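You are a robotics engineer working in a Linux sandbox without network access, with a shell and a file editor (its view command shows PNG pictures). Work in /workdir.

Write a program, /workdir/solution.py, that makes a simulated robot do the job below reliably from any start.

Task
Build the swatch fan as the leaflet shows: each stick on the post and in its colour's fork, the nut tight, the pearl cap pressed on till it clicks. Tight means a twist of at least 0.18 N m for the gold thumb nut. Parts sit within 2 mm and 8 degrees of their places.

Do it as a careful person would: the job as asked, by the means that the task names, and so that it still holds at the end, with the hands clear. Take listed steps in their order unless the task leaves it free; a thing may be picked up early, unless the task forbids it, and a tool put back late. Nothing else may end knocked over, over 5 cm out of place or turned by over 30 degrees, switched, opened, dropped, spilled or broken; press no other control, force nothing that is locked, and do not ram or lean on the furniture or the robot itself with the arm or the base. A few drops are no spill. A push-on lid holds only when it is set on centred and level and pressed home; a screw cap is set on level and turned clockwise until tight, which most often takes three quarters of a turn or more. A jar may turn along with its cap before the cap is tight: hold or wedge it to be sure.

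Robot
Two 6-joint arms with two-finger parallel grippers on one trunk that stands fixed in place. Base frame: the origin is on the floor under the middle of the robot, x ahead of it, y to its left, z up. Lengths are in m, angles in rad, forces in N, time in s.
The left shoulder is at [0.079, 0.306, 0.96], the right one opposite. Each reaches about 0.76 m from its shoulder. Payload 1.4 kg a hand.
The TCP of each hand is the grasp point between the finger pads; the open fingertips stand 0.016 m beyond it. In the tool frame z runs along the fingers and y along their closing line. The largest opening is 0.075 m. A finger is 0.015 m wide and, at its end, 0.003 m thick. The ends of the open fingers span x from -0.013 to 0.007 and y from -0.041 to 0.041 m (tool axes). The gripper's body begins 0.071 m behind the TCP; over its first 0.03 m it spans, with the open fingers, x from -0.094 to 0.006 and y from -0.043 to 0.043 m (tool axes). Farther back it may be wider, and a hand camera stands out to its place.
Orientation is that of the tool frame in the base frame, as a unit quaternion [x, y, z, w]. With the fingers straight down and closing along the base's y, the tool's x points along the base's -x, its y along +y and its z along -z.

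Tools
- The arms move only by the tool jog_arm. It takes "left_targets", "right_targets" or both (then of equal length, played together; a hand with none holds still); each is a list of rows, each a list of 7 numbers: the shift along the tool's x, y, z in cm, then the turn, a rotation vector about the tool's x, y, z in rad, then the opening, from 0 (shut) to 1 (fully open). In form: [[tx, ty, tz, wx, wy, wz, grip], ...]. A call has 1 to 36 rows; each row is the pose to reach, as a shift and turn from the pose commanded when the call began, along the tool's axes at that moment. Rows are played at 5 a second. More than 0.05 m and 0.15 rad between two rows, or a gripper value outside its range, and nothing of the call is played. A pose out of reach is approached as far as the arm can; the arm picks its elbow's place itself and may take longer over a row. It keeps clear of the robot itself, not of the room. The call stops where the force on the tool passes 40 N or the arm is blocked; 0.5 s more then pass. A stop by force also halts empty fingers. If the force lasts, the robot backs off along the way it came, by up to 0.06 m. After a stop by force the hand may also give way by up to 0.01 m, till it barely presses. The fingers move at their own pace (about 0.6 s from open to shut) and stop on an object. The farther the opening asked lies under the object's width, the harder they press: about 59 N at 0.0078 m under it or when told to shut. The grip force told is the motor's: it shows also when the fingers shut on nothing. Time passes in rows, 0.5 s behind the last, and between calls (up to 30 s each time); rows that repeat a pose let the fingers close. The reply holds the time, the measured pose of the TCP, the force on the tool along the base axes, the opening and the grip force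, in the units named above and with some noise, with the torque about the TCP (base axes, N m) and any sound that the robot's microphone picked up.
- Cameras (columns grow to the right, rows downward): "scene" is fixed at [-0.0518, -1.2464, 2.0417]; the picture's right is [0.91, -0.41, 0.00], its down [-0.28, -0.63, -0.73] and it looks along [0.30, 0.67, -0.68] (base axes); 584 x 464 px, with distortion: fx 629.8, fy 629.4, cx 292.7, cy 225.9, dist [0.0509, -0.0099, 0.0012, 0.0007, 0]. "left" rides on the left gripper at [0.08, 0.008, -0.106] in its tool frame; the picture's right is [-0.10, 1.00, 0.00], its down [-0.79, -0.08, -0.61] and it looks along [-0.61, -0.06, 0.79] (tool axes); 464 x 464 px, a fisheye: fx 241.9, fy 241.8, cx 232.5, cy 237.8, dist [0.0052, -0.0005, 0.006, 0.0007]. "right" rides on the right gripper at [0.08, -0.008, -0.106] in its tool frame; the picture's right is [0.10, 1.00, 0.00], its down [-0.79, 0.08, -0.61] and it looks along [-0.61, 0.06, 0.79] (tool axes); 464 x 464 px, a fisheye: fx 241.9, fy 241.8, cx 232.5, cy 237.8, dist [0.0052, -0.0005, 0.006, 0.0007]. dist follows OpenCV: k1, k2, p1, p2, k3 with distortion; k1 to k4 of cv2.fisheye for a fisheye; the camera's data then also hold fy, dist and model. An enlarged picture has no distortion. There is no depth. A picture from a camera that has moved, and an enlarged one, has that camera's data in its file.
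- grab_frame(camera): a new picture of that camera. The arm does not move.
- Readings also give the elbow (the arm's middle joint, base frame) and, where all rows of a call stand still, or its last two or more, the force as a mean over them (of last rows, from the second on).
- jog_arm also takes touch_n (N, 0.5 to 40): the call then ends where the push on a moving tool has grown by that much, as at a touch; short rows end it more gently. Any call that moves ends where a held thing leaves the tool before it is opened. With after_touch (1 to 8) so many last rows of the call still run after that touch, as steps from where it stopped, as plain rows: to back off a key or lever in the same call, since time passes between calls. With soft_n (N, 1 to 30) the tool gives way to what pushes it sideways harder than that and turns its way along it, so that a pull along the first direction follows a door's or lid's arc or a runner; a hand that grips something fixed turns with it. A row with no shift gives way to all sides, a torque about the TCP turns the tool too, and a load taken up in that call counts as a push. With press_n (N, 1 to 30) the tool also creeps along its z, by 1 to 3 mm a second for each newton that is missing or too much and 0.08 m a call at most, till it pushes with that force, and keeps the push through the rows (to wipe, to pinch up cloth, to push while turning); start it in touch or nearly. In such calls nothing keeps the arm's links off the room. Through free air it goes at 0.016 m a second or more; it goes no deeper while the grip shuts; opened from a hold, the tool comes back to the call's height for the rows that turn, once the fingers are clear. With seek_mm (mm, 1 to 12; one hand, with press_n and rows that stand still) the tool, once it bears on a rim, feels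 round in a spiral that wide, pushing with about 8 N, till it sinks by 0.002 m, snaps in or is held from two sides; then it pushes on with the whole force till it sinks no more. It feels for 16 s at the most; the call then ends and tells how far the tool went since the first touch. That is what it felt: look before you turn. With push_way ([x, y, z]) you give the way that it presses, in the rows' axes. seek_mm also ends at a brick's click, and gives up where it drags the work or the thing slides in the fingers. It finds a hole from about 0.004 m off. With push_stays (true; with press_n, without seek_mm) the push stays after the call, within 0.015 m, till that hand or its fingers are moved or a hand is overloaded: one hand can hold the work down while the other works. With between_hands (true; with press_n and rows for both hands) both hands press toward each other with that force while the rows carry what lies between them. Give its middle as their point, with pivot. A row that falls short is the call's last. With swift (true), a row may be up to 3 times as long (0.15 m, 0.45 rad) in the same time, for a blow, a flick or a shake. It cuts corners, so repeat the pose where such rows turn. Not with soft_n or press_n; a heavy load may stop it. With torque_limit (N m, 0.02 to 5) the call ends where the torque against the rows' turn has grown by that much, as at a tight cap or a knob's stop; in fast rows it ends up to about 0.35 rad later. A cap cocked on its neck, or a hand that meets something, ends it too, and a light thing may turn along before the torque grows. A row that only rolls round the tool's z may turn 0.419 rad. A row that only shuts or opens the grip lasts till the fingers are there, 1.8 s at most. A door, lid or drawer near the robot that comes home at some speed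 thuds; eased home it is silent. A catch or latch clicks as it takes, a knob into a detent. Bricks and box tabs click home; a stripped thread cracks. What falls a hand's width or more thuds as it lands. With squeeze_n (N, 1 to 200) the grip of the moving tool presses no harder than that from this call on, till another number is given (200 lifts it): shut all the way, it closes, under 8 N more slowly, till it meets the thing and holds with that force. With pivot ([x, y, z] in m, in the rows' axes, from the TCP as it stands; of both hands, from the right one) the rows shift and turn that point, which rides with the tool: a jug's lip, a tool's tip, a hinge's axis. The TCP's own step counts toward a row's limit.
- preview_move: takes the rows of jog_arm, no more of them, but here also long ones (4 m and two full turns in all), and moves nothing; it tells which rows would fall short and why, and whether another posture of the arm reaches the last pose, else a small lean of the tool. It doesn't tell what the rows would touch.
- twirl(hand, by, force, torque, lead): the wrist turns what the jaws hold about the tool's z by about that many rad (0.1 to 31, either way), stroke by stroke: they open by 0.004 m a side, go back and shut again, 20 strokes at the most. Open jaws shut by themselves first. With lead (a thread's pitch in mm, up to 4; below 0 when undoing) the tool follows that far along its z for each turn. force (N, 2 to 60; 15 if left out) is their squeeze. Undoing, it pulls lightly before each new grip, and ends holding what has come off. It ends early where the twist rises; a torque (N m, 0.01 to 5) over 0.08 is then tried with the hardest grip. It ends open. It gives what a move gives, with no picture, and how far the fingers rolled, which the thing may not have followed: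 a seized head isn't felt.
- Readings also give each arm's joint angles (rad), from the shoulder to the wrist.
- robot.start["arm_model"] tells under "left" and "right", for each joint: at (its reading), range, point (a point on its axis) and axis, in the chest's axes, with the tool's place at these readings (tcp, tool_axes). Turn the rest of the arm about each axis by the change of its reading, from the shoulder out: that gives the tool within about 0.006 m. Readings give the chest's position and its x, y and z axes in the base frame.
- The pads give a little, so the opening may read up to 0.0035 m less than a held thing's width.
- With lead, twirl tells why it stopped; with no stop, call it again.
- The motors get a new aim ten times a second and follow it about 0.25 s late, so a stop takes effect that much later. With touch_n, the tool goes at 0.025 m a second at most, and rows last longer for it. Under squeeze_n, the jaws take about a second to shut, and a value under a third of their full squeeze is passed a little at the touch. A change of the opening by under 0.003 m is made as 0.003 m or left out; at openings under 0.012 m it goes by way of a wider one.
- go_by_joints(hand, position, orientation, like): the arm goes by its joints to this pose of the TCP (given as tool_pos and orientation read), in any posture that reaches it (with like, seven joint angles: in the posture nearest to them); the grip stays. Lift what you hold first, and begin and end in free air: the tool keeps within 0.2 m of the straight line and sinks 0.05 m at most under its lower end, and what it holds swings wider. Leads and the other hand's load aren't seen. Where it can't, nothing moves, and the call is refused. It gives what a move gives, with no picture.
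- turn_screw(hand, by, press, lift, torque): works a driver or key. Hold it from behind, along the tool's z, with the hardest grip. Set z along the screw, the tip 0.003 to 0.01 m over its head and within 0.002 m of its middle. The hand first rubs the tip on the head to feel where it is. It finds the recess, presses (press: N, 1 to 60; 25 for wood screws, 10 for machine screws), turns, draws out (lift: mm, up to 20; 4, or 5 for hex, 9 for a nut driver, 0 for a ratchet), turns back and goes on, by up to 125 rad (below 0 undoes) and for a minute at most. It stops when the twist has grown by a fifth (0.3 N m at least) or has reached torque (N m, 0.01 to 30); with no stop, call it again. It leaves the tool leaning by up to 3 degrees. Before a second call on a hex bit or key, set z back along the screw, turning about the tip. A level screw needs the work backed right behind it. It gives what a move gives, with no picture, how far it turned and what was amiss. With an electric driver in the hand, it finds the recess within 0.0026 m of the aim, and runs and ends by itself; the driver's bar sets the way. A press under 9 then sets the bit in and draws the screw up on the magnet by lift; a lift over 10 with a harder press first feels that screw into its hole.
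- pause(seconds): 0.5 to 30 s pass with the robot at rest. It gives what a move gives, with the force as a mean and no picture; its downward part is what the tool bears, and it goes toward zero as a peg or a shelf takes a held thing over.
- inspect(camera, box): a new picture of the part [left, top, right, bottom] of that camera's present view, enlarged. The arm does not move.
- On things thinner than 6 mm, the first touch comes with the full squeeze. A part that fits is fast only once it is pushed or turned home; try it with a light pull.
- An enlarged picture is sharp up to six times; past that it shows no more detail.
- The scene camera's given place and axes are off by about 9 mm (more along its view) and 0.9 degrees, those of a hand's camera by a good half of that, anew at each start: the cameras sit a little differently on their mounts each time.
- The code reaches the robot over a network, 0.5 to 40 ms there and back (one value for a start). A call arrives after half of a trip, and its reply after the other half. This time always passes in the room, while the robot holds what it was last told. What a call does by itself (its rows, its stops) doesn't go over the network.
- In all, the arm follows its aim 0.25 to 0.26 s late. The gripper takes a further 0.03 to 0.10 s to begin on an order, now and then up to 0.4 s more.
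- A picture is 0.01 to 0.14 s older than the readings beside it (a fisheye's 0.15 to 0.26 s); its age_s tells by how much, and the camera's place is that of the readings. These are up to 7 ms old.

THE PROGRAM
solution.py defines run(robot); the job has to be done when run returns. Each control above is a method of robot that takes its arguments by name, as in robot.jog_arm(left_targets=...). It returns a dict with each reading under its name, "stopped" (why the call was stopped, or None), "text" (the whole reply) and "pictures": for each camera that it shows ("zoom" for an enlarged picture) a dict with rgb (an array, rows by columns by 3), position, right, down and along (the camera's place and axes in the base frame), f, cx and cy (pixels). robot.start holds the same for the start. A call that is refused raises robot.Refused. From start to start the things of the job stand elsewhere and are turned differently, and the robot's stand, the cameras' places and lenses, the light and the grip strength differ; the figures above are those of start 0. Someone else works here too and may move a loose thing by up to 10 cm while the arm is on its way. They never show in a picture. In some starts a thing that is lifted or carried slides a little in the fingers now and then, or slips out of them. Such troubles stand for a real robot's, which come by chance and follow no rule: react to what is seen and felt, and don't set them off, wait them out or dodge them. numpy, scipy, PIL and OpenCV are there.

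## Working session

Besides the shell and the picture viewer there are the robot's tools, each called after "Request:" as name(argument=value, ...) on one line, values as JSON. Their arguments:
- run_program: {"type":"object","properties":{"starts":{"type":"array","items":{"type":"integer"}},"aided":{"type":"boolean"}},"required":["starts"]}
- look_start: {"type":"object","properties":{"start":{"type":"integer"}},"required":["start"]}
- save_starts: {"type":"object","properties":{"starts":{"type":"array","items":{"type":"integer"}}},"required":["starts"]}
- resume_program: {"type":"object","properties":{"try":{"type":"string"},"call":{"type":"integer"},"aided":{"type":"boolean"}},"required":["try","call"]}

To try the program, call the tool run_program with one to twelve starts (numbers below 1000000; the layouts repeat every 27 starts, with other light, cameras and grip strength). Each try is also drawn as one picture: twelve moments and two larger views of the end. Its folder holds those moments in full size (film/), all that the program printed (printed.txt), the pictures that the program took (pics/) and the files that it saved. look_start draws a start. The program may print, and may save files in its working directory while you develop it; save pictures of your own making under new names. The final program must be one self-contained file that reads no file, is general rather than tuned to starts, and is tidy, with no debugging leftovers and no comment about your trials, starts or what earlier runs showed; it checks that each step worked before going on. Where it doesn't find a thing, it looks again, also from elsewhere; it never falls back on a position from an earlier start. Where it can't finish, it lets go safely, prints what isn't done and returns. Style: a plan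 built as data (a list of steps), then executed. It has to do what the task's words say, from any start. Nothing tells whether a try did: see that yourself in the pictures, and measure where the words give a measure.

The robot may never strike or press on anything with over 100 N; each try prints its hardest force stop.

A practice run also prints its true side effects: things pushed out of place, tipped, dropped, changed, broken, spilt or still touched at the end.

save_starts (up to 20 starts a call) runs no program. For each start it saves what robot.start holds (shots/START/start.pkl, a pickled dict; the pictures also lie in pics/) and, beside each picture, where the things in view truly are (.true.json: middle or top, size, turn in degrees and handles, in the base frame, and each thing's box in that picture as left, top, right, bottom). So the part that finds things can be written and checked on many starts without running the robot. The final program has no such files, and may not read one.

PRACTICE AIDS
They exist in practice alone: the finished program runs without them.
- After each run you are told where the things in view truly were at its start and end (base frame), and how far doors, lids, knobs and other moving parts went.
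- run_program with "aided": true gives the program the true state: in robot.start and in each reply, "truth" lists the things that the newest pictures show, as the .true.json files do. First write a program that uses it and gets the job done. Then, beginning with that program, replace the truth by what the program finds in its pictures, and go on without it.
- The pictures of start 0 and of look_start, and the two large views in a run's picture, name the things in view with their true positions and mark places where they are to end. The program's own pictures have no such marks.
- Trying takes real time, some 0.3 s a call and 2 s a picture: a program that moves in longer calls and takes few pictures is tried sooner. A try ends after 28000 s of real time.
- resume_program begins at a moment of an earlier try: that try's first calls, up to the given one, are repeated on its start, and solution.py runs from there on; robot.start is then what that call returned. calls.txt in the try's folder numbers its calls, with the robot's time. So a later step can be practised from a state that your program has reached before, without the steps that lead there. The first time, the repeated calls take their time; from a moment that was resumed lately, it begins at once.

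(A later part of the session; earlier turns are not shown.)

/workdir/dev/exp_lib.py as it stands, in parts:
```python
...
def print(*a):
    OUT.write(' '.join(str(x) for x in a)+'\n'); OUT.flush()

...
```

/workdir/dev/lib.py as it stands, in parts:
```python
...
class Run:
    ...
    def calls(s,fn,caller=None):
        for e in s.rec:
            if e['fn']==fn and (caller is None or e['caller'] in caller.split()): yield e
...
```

```bash
cd /workdir && sed -n 565,600p runs/032_start1085/calls.txt | tr '\n' ';'; echo; echo; sed -n 690,715p runs/032_start1085/calls.txt | tr '\n' ';'; echo; echo; sed -n 465,495p runs/032_start1096/calls.txt | tr '\n' ';'; echo; grep -n "^def \|^class \|    def " solution.py | sed -n 1,220p
```

```text
565 979.5 s grab_frame;566 982.8 s jog_arm;567 985.3 s jog_arm;568 986.1 s jog_arm;569 987.4 s jog_arm;570 988.6 s jog_arm;571 992.7 s jog_arm;572 992.7 s grab_frame;573 993.0 s inspect;574 994.7 s jog_arm;575 994.7 s grab_frame;576 995.0 s inspect;577 998.6 s jog_arm;578 998.6 s grab_frame;579 1001.8 s jog_arm;580 1003.1 s jog_arm;581 1004.3 s jog_arm;582 1005.0 s go_by_joints;583 1006.1 s jog_arm;584 1007.0 s jog_arm;585 1008.0 s jog_arm;586 1008.9 s jog_arm;587 1009.9 s jog_arm;588 1010.8 s jog_arm;589 1011.7 s jog_arm;590 1012.6 s jog_arm;591 1013.8 s jog_arm;592 1015.1 s jog_arm;593 1018.9 s jog_arm;594 1020.2 s jog_arm;595 1025.0 s jog_arm;596 1025.8 s jog_arm;597 1027.1 s jog_arm;598 1030.8 s jog_arm;599 1032.2 s jog_arm;600 1036.1 s jog_arm;

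690 1260.9 s jog_arm;691 1264.6 s jog_arm;692 1266.0 s jog_arm;693 1269.1 s jog_arm;694 1270.4 s jog_arm;695 1274.2 s jog_arm;696 1275.5 s jog_arm;697 1279.4 s jog_arm;698 1280.8 s jog_arm;699 1284.5 s jog_arm;700 1285.8 s jog_arm;701 1287.4 s jog_arm;702 1288.2 s go_by_joints;703 1289.6 s jog_arm;704 1290.5 s jog_arm;705 1291.5 s jog_arm;706 1292.4 s jog_arm;707 1293.3 s jog_arm;708 1294.4 s jog_arm;709 1295.3 s jog_arm;710 1296.2 s jog_arm;711 1297.2 s jog_arm;712 1298.1 s jog_arm;713 1299.0 s jog_arm;714 1300.0 s jog_arm;715 1300.9 s jog_arm;

465 804.9 s jog_arm;466 806.0 s jog_arm;467 810.1 s jog_arm;468 810.1 s grab_frame;469 810.4 s inspect;470 811.8 s jog_arm;471 811.9 s grab_frame;472 812.1 s inspect;473 816.3 s jog_arm;474 816.3 s grab_frame;475 819.5 s jog_arm;476 820.8 s jog_arm;477 826.9 s jog_arm;478 827.6 s go_by_joints;479 828.9 s jog_arm;480 829.8 s jog_arm;481 830.8 s jog_arm;482 831.7 s jog_arm;483 832.6 s jog_arm;484 833.5 s jog_arm;485 834.4 s jog_arm;486 835.4 s jog_arm;487 836.7 s jog_arm;488 838.0 s jog_arm;489 841.7 s jog_arm;490 843.0 s jog_arm;491 849.3 s jog_arm;492 850.6 s jog_arm;493 854.4 s jog_arm;494 855.7 s jog_arm;495 864.0 s jog_arm;
21:class Trouble(Exception):
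27:def norm(v):
31:def unit(v):
35:def wrap(angle):
39:def heading(angle):
43:def grid(*axes):
48:def span(half, step):
53:def rot(vector):
58:def rotvec(matrix):
62:def frame(rotation, place=(0, 0, 0)):
69:def shift(x=0.0, y=0.0, z=0.0):
73:def turn(axis, angle, place=(0, 0, 0)):
77:def twist(vector):
82:def untwist(pose):
86:def gap(start, goal):
92:def carry(pose, points):
97:def yaw_of(pose):
101:def tilt_of(pose):
105:def raised(pose, height):
109:def levelled(pose, height):
113:def downward(place, yaw, pitch=0.0):
121:class Chain:
126:    def __init__(self, start, side):
135:    def forward(self, joints):
147:    def bearing(self, place):
151:    def inverse(self, goal):
165:    def room(self, joints):
182:class Arm:
189:    def __init__(self, robot, side):
205:    def take(self, reply):
214:    def offsets(self, joints, errors):
220:    def tool_at(self, joints, errors=None):
224:    def camera_on_tool(self, errors=None):
228:    def pose(self):
232:    def aimed(self):
235:    def solve(self, goals):
243:    def room(self, goals):
246:    def yaws(self, place):
253:    def play(self, path, opening=None, **options):
272:    def anchor(self):
284:    def follow(self, goals):
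290:    def line(self, goal, step=25 * MM, start=None):
298:    def arc(self, goal):
307:    def calmed(path):
311:    def go(self, path, opening=None):
319:    def move(self, goal, opening=None, step=25 * MM):
323:    def ease(self, goal, opening=None, step=4 * MM):
327:    def settle(self, goal, opening=None, step=12 * MM):
333:    def poise(self, goal):
340:    def grope(self, path, strength=1.0):
344:    def rub(self, goal, way):
349:    def insist(self, place):
357:    def above(self, pose):
363:    def rise(self):
371:    def travel(self, goal, opening=None):
380:    def park(self):
385:    def grip(self, opening):
388:    def look(self, at=None, size=None):
403:class Calibration:
409:    def __init__(self, arms):
412:    def add(self, view, fit, key, height):
419:    def misfit(self, arm, sightings, errors):
425:    def solve(self, rounds=3):
461:def given_pose(picture):
466:def sample(image, pixels):
473:def blur(image, sigma):
477:class Lens:
478:    def __init__(self, picture):
485:    def project(self, points):
495:    def shows(self, points):
500:class View:
503:    def __init__(self, picture, arm):
517:    def tool(self):
525:    def camera(self):
529:    def eye(self):
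533:    def image(self):
536:    def pixels(self, points):
539:    def sees(self, points):
553:    def at_height(self, point, height):
557:    def plan_view(self, area, height):
562:    def balance(self):
573:class Area:
576:    def __init__(self, xs, ys, cell):
579:    def points(self, height):
582:    def kernel_points(self, radius):
586:    def peaks(self, score, count, apart):
596:def correlate(image, kernel):
605:def edges(points, outward, along, contrast, weight=1.0):
611:def circle(middle, radius, count, contrast, weight=1.0):
616:def straight(start, end, count, outward, contrast, weight=1.0):
622:def placed(pose, model_edges):
629:def behind(points, eye, pose, xs, half_width):
637:def visible_edges(view, model, pose, masked=True):
642:def search(view, model, pose, offsets, depth, masked=True, most=90):
663:def trace(image, lens, seen, found, reach):
686:def refine(view, model, pose, doubt, reach=3 * MM, expected=None, masked=True):
710:def agreement(view, model, pose):
720:def spread(xy, z, tilt, yaw):
725:def nudges(xy, z=(0,), yaw=(0,)):
756:def seat(number):
761:def finger_model(width):
770:def stick_edges(number, eye, contrast=BRIGHTER):
792:def behind_stick(points, eye, pose):
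796:def behind_post(points, eye):
807:def stick_over_stand(number, on_stand):
809:    def model(eye):
816:def stick_blobs(number):
829:def plate_edges():
842:def stand_model(laid, held=None, coarse=False):
848:    def model(eye):
870:def likeness(image, colour):
884:def pale_lines(image, cells):
894:def stand_guesses(view):
911:def stick_guesses(view, number, count=5):
936:def fit_stand(view, pose, laid, reach, held=None, slack=(1.5, 0.3)):
938:    def model(coarse):
951:def find_stand(view, laid, slack, near=(), held=None):
962:def is_stand(fit, laid):
966:def fit_stick(view, number, pose, reach, slack=(2, 1), stand=None):
980:def fit_lying(view, number, pose, stand):
989:def follow_stick(view, number, pose, stand):
1001:def hue(colour, white):
1008:def has_colour(view, number, pose):
1020:def is_stick(fit, support=0.66, count=40):
1024:def find_stick(views, number):
1037:def table_front(views):
1049:def clutter(views, stand, front, laid):
1072:class Part:
1079:    def __init__(self, name, colour, profile, faces, bore, bite, home):
1086:    def fills(self, width):
1090:    def model(self, eye):
1117:def pointing(axis, place):
1127:def quality(view, part, fit):
1142:def merit(view, part, fit):
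1147:def locate(view, part, pose, reach):
1155:def find_part(views, part, places, reach):
1167:def fit_part(view, part, pose, reach, slack=(1.5, 2)):
1173:def is_part(view, part, fit, least=0.55):
1179:def sighted_from(views, fits):
1186:def round_spots(view, part, area, count):
1206:def footing(views, part, pose, yaws):
1237:def stick_grip(pitch):
1243:def part_grip(part, pose, yaw, pitch):
1254:def landing(tilts):
1259:def viewpoints(arm, target, yaws, pitches, distances, room=0.05):
1268:def nearest_first(arm, poses):
1272:def gripped(pose):
1279:def resting(view, fit):
1287:class Job:
1288:    def __init__(self, robot):
1304:    def use(self, arm):
1311:    def whims(self, count):
1317:    def survey(self, arm, number=0):
1327:    def learn_hands(self):
1351:    def seek_stand(self, slack, views=()):
1353:        def pictures():
1366:    def saw_stand(self, view, fit, steady=False):
1375:    def look_at_stand(self, arm):
1383:    def calibrate(self):
1417:    def find_sticks(self):
1426:    def seek_stick(self, number, views=()):
1428:        def pictures():
1444:    def free_place(self, arms):
1456:    def stick_options(self, number):
1466:    def laying_room(arm, number, grip, stands):
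1470:    def best_option(self, number, stands):
1479:    def face_stand(self, numbers):
1495:    def move_stand(self, goal):
1534:    def carry_stand(self, arm, way, angle):
1553:    def pick_stick(self, number):
1594:    def see_both(self, arm, number, held, reach):
1612:    def lay_stick(self, number):
1618:        def tool(height):
1655:    def check_stick(self, arm, number):
1685:    def take_stock(self):
1691:    def seek_part(self, part):
1711:    def measure(self, part):
1740:    def headroom(self, poses):
1748:    def best_grip(self, part, pose, views, failed):
1773:    def take_part(self, arm, part, pose, yaw, pitch):
1807:    def see_held(self, arm, part, held):
1827:    def stand_up(self, arm, part, held):
1848:    def fetch(self, part):
1875:    def post(self, height):
1878:    def play_at_post(self, arm):
1882:    def bring_post(self, arm):
1894:    def see_stand(self, arm, reach):
1908:    def height_on_post(self, arm, part):
1931:    def over_post(self, held, yaw, height, part, aside=(0, 0, 0)):
1936:    def foot(self, arm, part, held):
1940:    def yaw_over_post(self, arm, part):
1947:    def check_stand(self, arm, reach=0):
1952:    def thread_on(self, part):
1981:    def touched(self, arm, part, held):
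1987:    def feel(self, arm, part, held, yaw):
2002:    def grip_on_post(self, part, height):
2012:    def mount(self, part, lower, highest):
2023:    def release(self, arm, opening):
2029:    def fit_cover(self):
2031:        def lower(arm, held, yaw):
2036:    def start_nut(self):
2038:        def lower(arm, held, yaw):
2046:    def tighten_nut(self):
2083:    def yaw_on(arm, stroke):
2087:    def wring(self, arm, height, stroke, friction):
2099:    def clicked(self):
2102:    def fit_cap(self):
2104:        def press(arm, held, yaw):
2117:    def put_back(self):
2127:    def let_go(self):
2143:def plan(job):
2161:def attempt(job, step, arguments, tries=5):
2177:def run(robot):
```

```bash
cd /workdir && sed -n 1773,1875p solution.py; sed -n 2036,2189p solution.py
python3 - <<'E'
from PIL import Image, ImageDraw
import glob,os
fs=[f for f in sorted(glob.glob('runs/032_start1096/pics/*.png')) if int(os.path.basename(f).split('_')[0])>=596][:48]
W=230
im=Image.new('RGB',(W*8,W*6))
for i,f in enumerate(fs):
    t=Image.open(f).convert('RGB').resize((W,W)); ImageDraw.Draw(t).text((3,3),os.path.basename(f),fill=(255,0,0)); im.paste(t,(W*(i%8),W*(i//8)))
im.save('/tmp/cap1096.png')
E
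```

```text
    def take_part(self, arm, part, pose, yaw, pitch):
        """Grips and lifts the part; a finger may stop a little high, on a board.  Returns the pose in the hand."""
        opening = np.ptp(carry(pose, part.hull) @ heading(yaw + np.pi / 2)) + 9 * MM
        self.use(arm).travel(part_grip(part, pose, yaw, pitch) @ BACKED_OFF, opening)
        for done in range(4):
            view = arm.look(pose[:3, 3], 65 * MM)
            fit = fit_part(view, part, pose, 4 if done else 7, (1.5, 4))
            if quality(view, part, fit) < 0.45:
                fit = fit_part(view, part, pose, 15, (1.5, 4))
            if quality(view, part, fit) < 0.45 or not (done or is_part(view, part, fit, 0.45)):
                return None
            pose = frame(pose[:3, :3], view.at_height(fit.pose[:3, 3], (pose[2, 3] + fit.pose[2, 3]) / 2))
            grip = part_grip(part, pose, yaw, pitch)
            off = gap(view.tool, grip)[:3]
            if norm(off) < 1.6 * MM or done == 3:
                break
            if not done:
                arm.poise(grip @ BACKED_OFF)
            (arm.ease if done and off[2] < -2 * MM else arm.settle)(grip, step=4 * MM)
        if norm(off[:2]) > 4 * MM or not -5.5 * MM < off[2] < 3.5 * MM:
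            return None
        if off[2] < -2 * MM:
            arm.move(raised(arm.aimed, -off[2]))
        arm.grip(0)
        if not part.fills(arm.width):
            arm.grip(opening)
            return None
        self.load = Load(arm, arm.aimed, opening)
        del self.parts[part]
        held = inv(view.tool) @ pose
        held[1, 3] = 0
        arm.move(raised(arm.aimed, 25 * MM), step=8 * MM)
        return held

    def see_held(self, arm, part, held):
        """The part's pose in the hand, which may have changed."""
        if not part.fills(arm.width):
            raise Trouble(f"the {part.name} slipped out of the fingers")
        view = arm.look(carry(arm.pose, held[:3, 3]), 60 * MM)
        pose = view.tool @ held
        fit = refine(view, part.model, pose, spread(1.5, 1.5, 1.5, 1), 1.2 * MM)
        if quality(view, part, fit) < 0.7:
            others = [fit_part(view, part, pose, 4, (1.5, 5)), *find_part([view], part, [pose[:3, 3]], 7)]
            fit = max([fit] + [other for other in others if other.pose[:3, 2] @ pose[:3, 2] > 0.6],
                      key=lambda one: quality(view, part, one) + 0.27 * (one is fit))
        seen = inv(view.tool) @ fit.pose
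        if quality(view, part, fit) < 0.58:
            return held
        sight = unit(seen[:3, 3] - arm.camera_on_tool()[:3, 3])
        slide = seen[:3, 3] - held[:3, 3]
        across = slide - sight * (slide @ sight)
        turned = norm(seen[:3, 2] - held[:3, 2]) > 4.5 * DEG
        return frame((seen if turned else held)[:3, :3], held[:3, 3] + (across if norm(across) < 1.5 * MM else slide))

    def stand_up(self, arm, part, held):
        """Sets the held part down on the bare table, as upright as the hand can turn it."""
        places = grid(np.arange(self.front + 0.04, 0.5, 0.01), arm.sign * np.arange(0.04, 0.43, 0.01))
        free = cKDTree(np.vstack([self.obstacles, [[9, 9]]])).query(places)[0]
        free = np.min([free, norm(places - self.stand[:2, 3]) - 0.14, places[:, 0] - self.front], 0)
        away = norm(places - arm.chain.points[0, :2])
        places = places[np.argsort(np.abs(away - 0.36) - 6 * np.minimum(free, 0.055))[:12]]
        tries = grid(np.arange(len(places)), span(60, 20) * DEG, TILTS)
        places, pitch = places[tries[:, 0].astype(int)], tries[:, 2]
        poses = downward((0, 0, 0), arm.chain.bearing(places) + tries[:, 1], pitch)
        poses[:, :2, 3] = places - (poses @ held)[:, :2, 3]
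        poses[:, 2, 3] = TABLE - carry(poses, np.vstack([carry(held, part.hull[::5]), FINGERTIP]))[..., 2].min(1)
        tilts = np.arccos(np.clip((poses @ held)[:, 2, 2], -1, 1))
        room = np.minimum(arm.room(poses), arm.room(raised(poses, 55 * MM)) + 0.03)
        cost = landing(tilts) + (pitch / 2) ** 2 + 0.1 * np.abs(tries[:, 1]) + 0.005 * tries[:, 0]
        cost += 30 * np.maximum(12 * MM - self.headroom(poses), 0) + 100 * (room < 0.04) - np.minimum(room, 0.2)
        best = poses[cost.argmin()]
        self.load = self.load._replace(place=best)
        self.parts[part] = (best @ held)[:3, 3]
        self.put_back()

    def fetch(self, part):
        """Gets the part well into a hand, both upright.  Returns the arm and the part's pose in the hand."""
        failed = []
        for _ in range(9):
            pose, views = self.measure(part)
            if part is COVER and pose[2, 2] < 0:
                pose = pose @ turn("x", np.pi)
            if tilt_of(pose) < UPRIGHT:
                pose = shift(*pose[:3, 3])
            arm, yaw, pitch = self.best_grip(part, pose, views, failed)
            ready = tilt_of(pose) < UPRIGHT and abs(pitch) < DEG
            if ready and self.bring_post(arm):
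                continue
            held = self.take_part(arm, part, pose, yaw, pitch)
            if held is None:
                failed.append(yaw)
                arm.rise()
                continue
            held = self.see_held(arm, part, held)
            if ready and held[2, 2] < -np.cos(UPRIGHT) and held[2, 3] < TIP - part.bite + 4 * MM:
                return arm, held
            self.stand_up(arm, part, held)
            failed = []
        raise Trouble(f"the {part.name} could not be picked up")

    # ------------------------------------------------------------ cover, nut and cap: fitting

    def post(self, height):
    def start_nut(self):
        """Lowers the nut to the thread and turns it in under a light push."""
        def lower(arm, held, yaw):
            arm.ease(self.over_post(held, yaw, THREAD_TOP - 7 * MM, NUT))
            last = min(arm.yaws(self.post(PIN_TOP)), default=yaw)
            yaws = np.r_[np.arange(yaw, last, -0.12), last]
            arm.play(arm.follow(self.over_post(held, yaws, THREAD_TOP - 7 * MM, NUT)), torque_limit=0.15)

        self.mount(NUT, lower, THREAD_TOP + 3 * MM)

    def tighten_nut(self):
        """Runs the nut down stroke by stroke, until it takes the twist that is asked for."""
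        arm = max(self.arms[::-1], key=self.play_at_post)
        self.bring_post(arm)
        if self.height_on_post(arm, NUT) is None:
            raise Trouble("the thumb nut is not seen on the post")
        yaws = arm.yaws(self.post(PIN_TOP))
        if len(yaws) < 6:
            raise Trouble("the hand has no room to turn the nut")
        height = THREAD_TOP + 2.5 * MM + TIP
        arm.travel(downward(self.post(height + 30 * MM), yaws[-1]), 42 * MM)
        self.check_stand(arm, 5)
        arm.settle(downward(self.post(height), yaws[-1]))
        stroke = np.linspace(yaws[-1], yaws[0], int((yaws[-1] - yaws[0]) / 0.14) + 2)
        idle = [0.05]
        for count in range(int(70 / (yaws[-1] - yaws[0]))):
            arm.grip(0)
            if not NUT.fills(arm.width):
                raise Trouble("the fingers missed the thumb nut")
            push = 6 * MM if count < 2 else MM
            stopped = arm.play(arm.follow(downward(self.post(height - push), stroke)), torque_limit=0.12)
            if not stopped:
                idle.append(arm.twist)
            tight = stopped and self.wring(arm, height, stroke, np.clip(np.median(idle), 0.02, 0.12))
            self.release(arm, 42 * MM)
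            if tight:
                break
            back = np.linspace(self.yaw_on(arm, stroke), stroke[0], 15)[1:]
            if arm.play(arm.follow(downward(self.post(height), np.r_[back, back[-1], back[-1]])), swift=True):
                raise Trouble("the hand was stopped at the nut")
        else:
            raise Trouble("the thumb nut does not come tight")
        height = self.height_on_post(arm, NUT)
        if height is None or height > NUT.home + 1.5 * MM:
            raise Trouble("the thumb nut has not come down on the cover")

    @staticmethod
    def yaw_on(arm, stroke):
        """The yaw that the upright hand is aimed at, counted as in the stroke."""
        return stroke.mean() + wrap(yaw_of(arm.aimed) + np.pi - stroke.mean())

    def wring(self, arm, height, stroke, friction):
        """Turns the gripped nut on in small steps, bearing down so that the stand stays.  Tells if it got tight."""
        yaw, twists = self.yaw_on(arm, stroke), [0, 0]
        while yaw > stroke[-1] and (len(twists) < 10 or np.median(twists[-5:]) > 0.05):
            yaw -= 0.05 if min(twists[-2:]) < 0.5 * TIGHT else 0.025
            push = min(10 + 2 * len(twists), 40) * MM
            arm.move(downward(self.post(height - push), yaw), step=6 * MM)
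            twists.append(arm.twist - friction)
            if min(twists[-3:]) > TIGHT:
                return True
        return False

    def clicked(self):
        return any(word in arm.heard for arm in self.arms for word in ("click", "snap"))

    def fit_cap(self):
        """Presses the cap on, a little harder at a time, until it is heard to click."""
        def press(arm, held, yaw):
            for depth in np.arange(20, 125, 12) * MM:
                home = self.clicked()
                arm.move(self.over_post(held, yaw, PIN_TOP - depth, CAP), step=5 * MM)
                if home or arm.force[2] > 32:
                    break

        self.mount(CAP, press, CAP.home + 1.5 * MM)
        if not self.clicked():
            raise Trouble("the pearl cap has not clicked home")

    # ------------------------------------------------------------ when something goes wrong

    def put_back(self):
        """Lays down what a hand holds."""
        arm, place, opening = self.load
        if arm.width > 4 * MM:
            arm.travel(raised(place, 20 * MM))
            arm.ease(place)
        self.load = None
        arm.grip(opening)
        arm.move(raised(arm.aimed, 20 * MM), step=8 * MM)

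    def let_go(self):
        """Leaves both hands empty and up in the air."""
        if self.load:
            try:
                self.put_back()
            except (Trouble, self.robot.Refused):
                self.load = None
        for arm in self.arms:
            if not arm.parked:
                if not arm.opening:
                    self.release(arm, arm.width + 12 * MM)
                arm.rise()


# ---------------------------------------------------------------- the plan

def plan(job):
    """The steps: a name, what to call, and its arguments."""
    return [
        ("find the fingertips", job.learn_hands),
        ("calibrate the arms", job.calibrate),
        ("find the sticks", job.find_sticks),
        ("bring the stand within reach", job.face_stand, range(5)),
        *[(f"lay the {NAMES[number]} stick", job.lay_stick, number) for number in range(5)],
        ("turn the stand", job.face_stand, range(5, 10)),
        *[(f"lay the {NAMES[number]} stick", job.lay_stick, number) for number in range(5, 10)],
        ("look over the table", job.take_stock),
        ("put on the hub cover", job.fit_cover),
        ("put on the thumb nut", job.start_nut),
        ("tighten the thumb nut", job.tighten_nut),
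        ("press on the pearl cap", job.fit_cap),
    ]


def attempt(job, step, arguments, tries=5):
    """Does a step, and does it again if it fails.  Returns the last trouble, or None."""
    for count in range(tries):
        job.again = count > 0
        try:
            if job.again:
                job.let_go()
                if job.front is not None:
                    job.look_at_stand(job.arms[count % 2])
            step(*arguments)
            return None
        except (Trouble, job.robot.Refused) as trouble:
            last = trouble
    return last


def run(robot):
    job = Job(robot)
    steps = plan(job)
    for index, (name, step, *arguments) in enumerate(steps):
        trouble = attempt(job, step, arguments)
        if trouble:
            print(f"Could not {name}: {trouble}. Not done: {'; '.join(left[0] for left in steps[index:])}.")
            break
    for last_step in (job.let_go, *(arm.park for arm in job.arms)):
        try:
            last_step()
        except (Trouble, robot.Refused) as trouble:
            print(f"The hands may not be clear: {trouble}.")
```

View /tmp/cap1096.png

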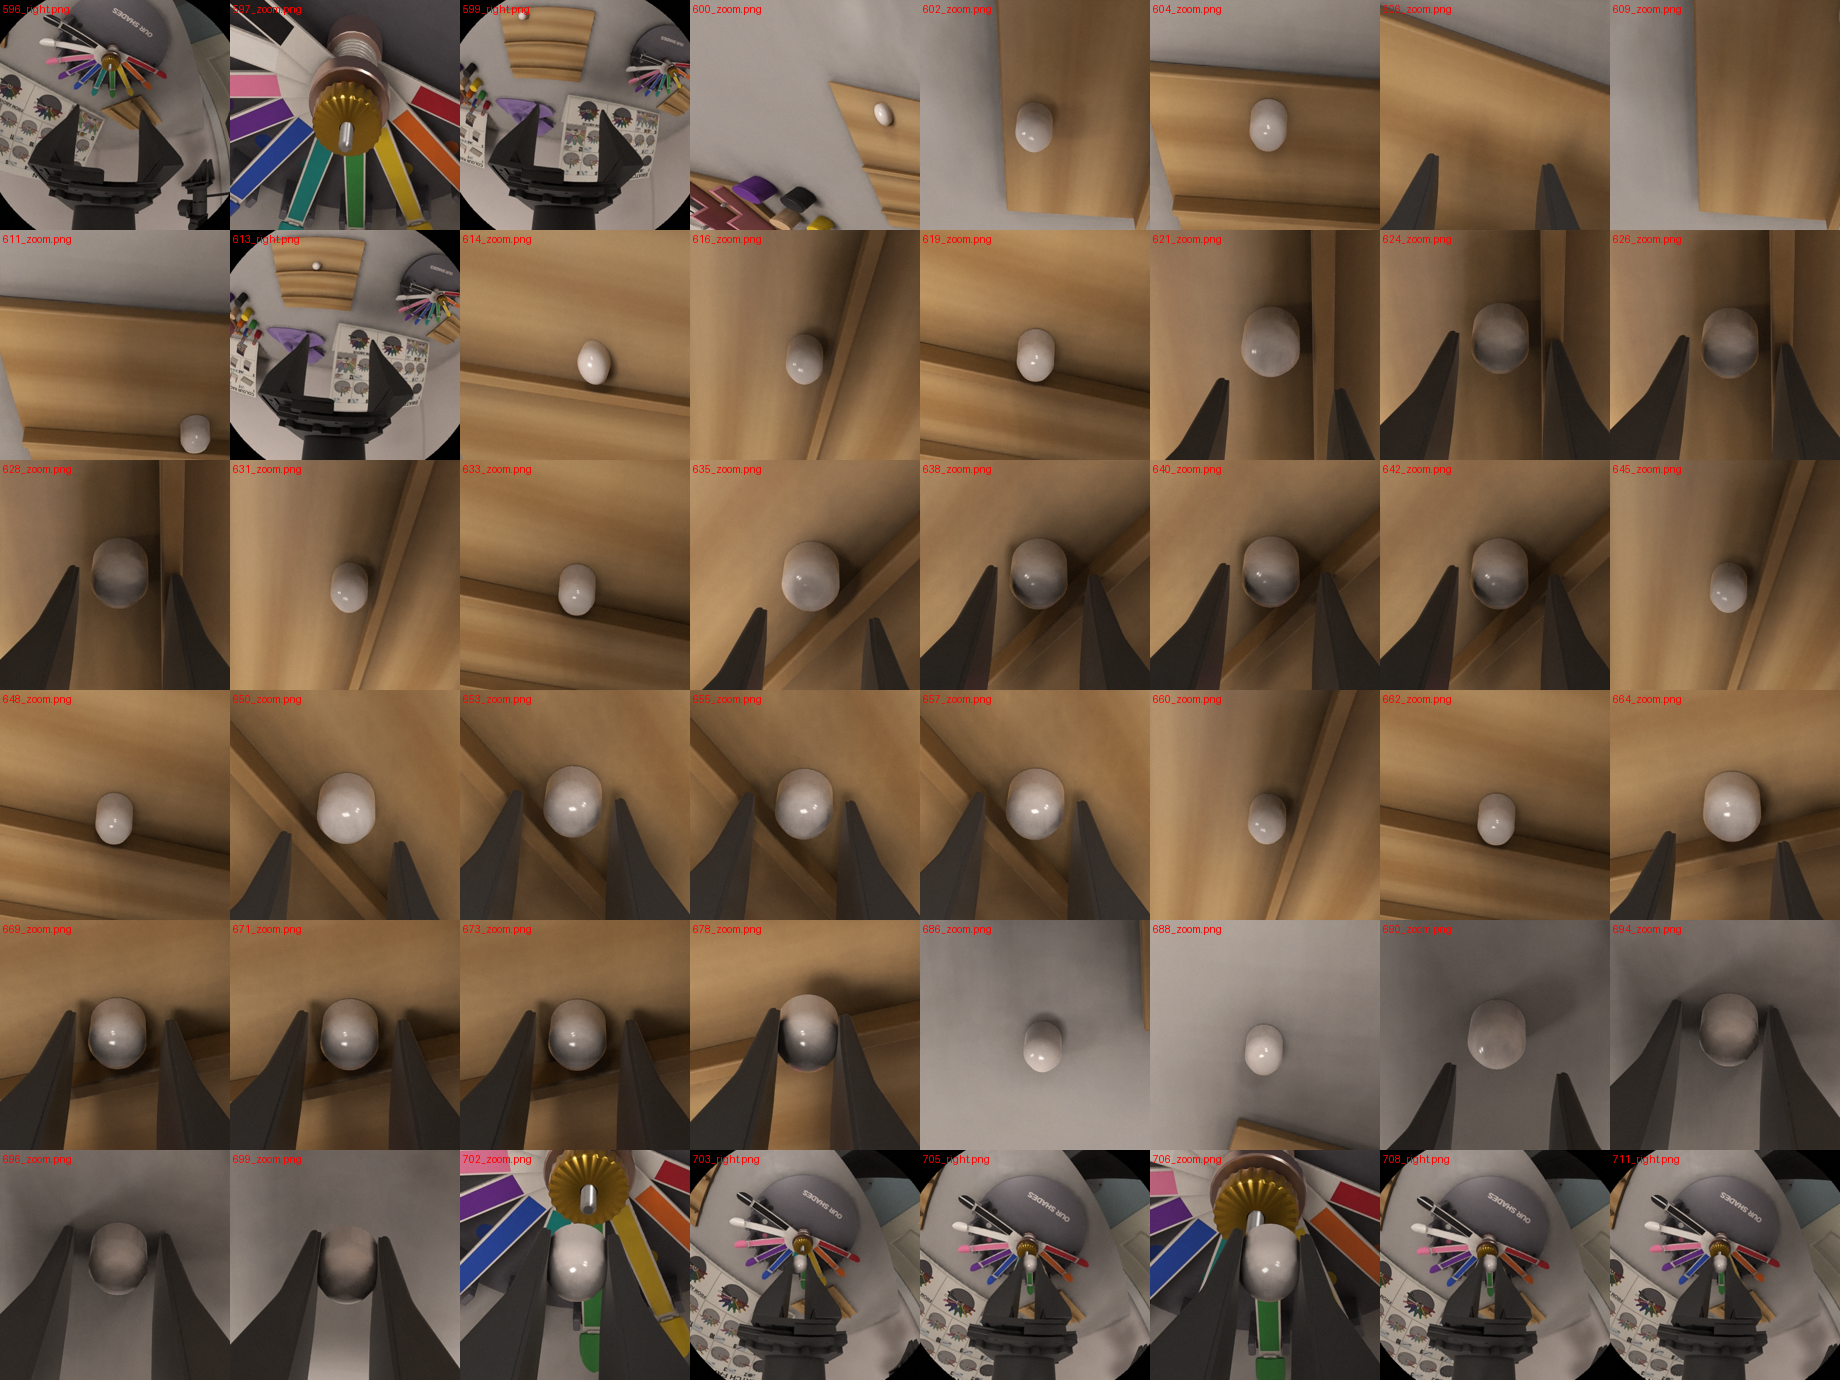

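```bash
cd /workdir && python3 - <<'E'
import glob
for d in sorted(glob.glob('runs/032_start*/calls.txt')):
    rows=[l.split() for l in open(d)]
    out=[]
    for i,r in enumerate(rows):
        if r[3]=='go_by_joints':
            nxt=rows[i:i+6]
            out.append((r[0],[round(float(b[1])-float(a[1]),1) for a,b in zip(nxt,nxt[1:])],{x[3] for x in nxt[1:]}))
    print(d.split('/')[1],out)
E
for d in runs/032_start*/; do cmp -s $d/solution.py solution.py && echo -n "same "; done
```

```text
032_start1080 [('532', [1.2, 0.9, 1.0, 0.9, 1.0], {'jog_arm'}), ('544', [1.1, 1.0, 0.9, 1.0, 0.9], {'jog_arm'})]
032_start1082 [('524', [1.1, 1.0, 0.9, 0.9, 1.0], {'jog_arm'}), ('535', [1.2, 0.9, 1.0, 0.9, 0.9], {'jog_arm'})]
032_start1085 [('582', [1.1, 0.9, 1.0, 0.9, 1.0], {'jog_arm'}), ('702', [1.4, 0.9, 1.0, 0.9, 0.9], {'jog_arm'})]
032_start1087 [('501', [1.3, 1.0, 0.9, 0.9, 1.0], {'jog_arm'})]
032_start1088 [('559', [1.1, 1.0, 0.9, 0.9, 0.9], {'jog_arm'})]
032_start1090 [('525', [1.3, 1.0, 0.9, 1.0, 0.9], {'jog_arm'})]
032_start1092 [('555', [1.1, 0.9, 0.9, 0.9, 0.9], {'jog_arm'}), ('569', [1.2, 0.9, 0.9, 0.9, 1.0], {'jog_arm'})]
032_start1094 [('534', [1.1, 1.0, 0.9, 0.9, 1.0], {'jog_arm'}), ('545', [1.2, 0.9, 0.9, 1.0, 0.9], {'jog_arm'})]
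032_start1096 [('478', [1.3, 0.9, 1.0, 0.9, 0.9], {'jog_arm'}), ('520', [1.1, 0.9, 0.9, 0.9, 1.0], {'jog_arm'}), ('533', [1.2, 0.9, 0.9, 0.9, 0.9], {'jog_arm'})]
032_start1100 [('592', [1.2, 0.9, 0.9, 0.9, 1.0], {'jog_arm'}), ('603', [1.2, 0.9, 0.9, 0.9, 1.0], {'jog_arm'})]
032_start1101 [('528', [1.2, 0.9, 1.0, 0.9, 1.2], {'jog_arm'}), ('538', [1.1, 1.0, 0.9, 1.0, 0.9], {'jog_arm'})]
032_start1105 [('514', [1.2, 0.9, 1.0, 0.9, 1.0], {'jog_arm'}), ('525', [1.1, 1.0, 0.9, 1.0, 0.9], {'jog_arm'})]
same same same same same same same same same same same same 
```

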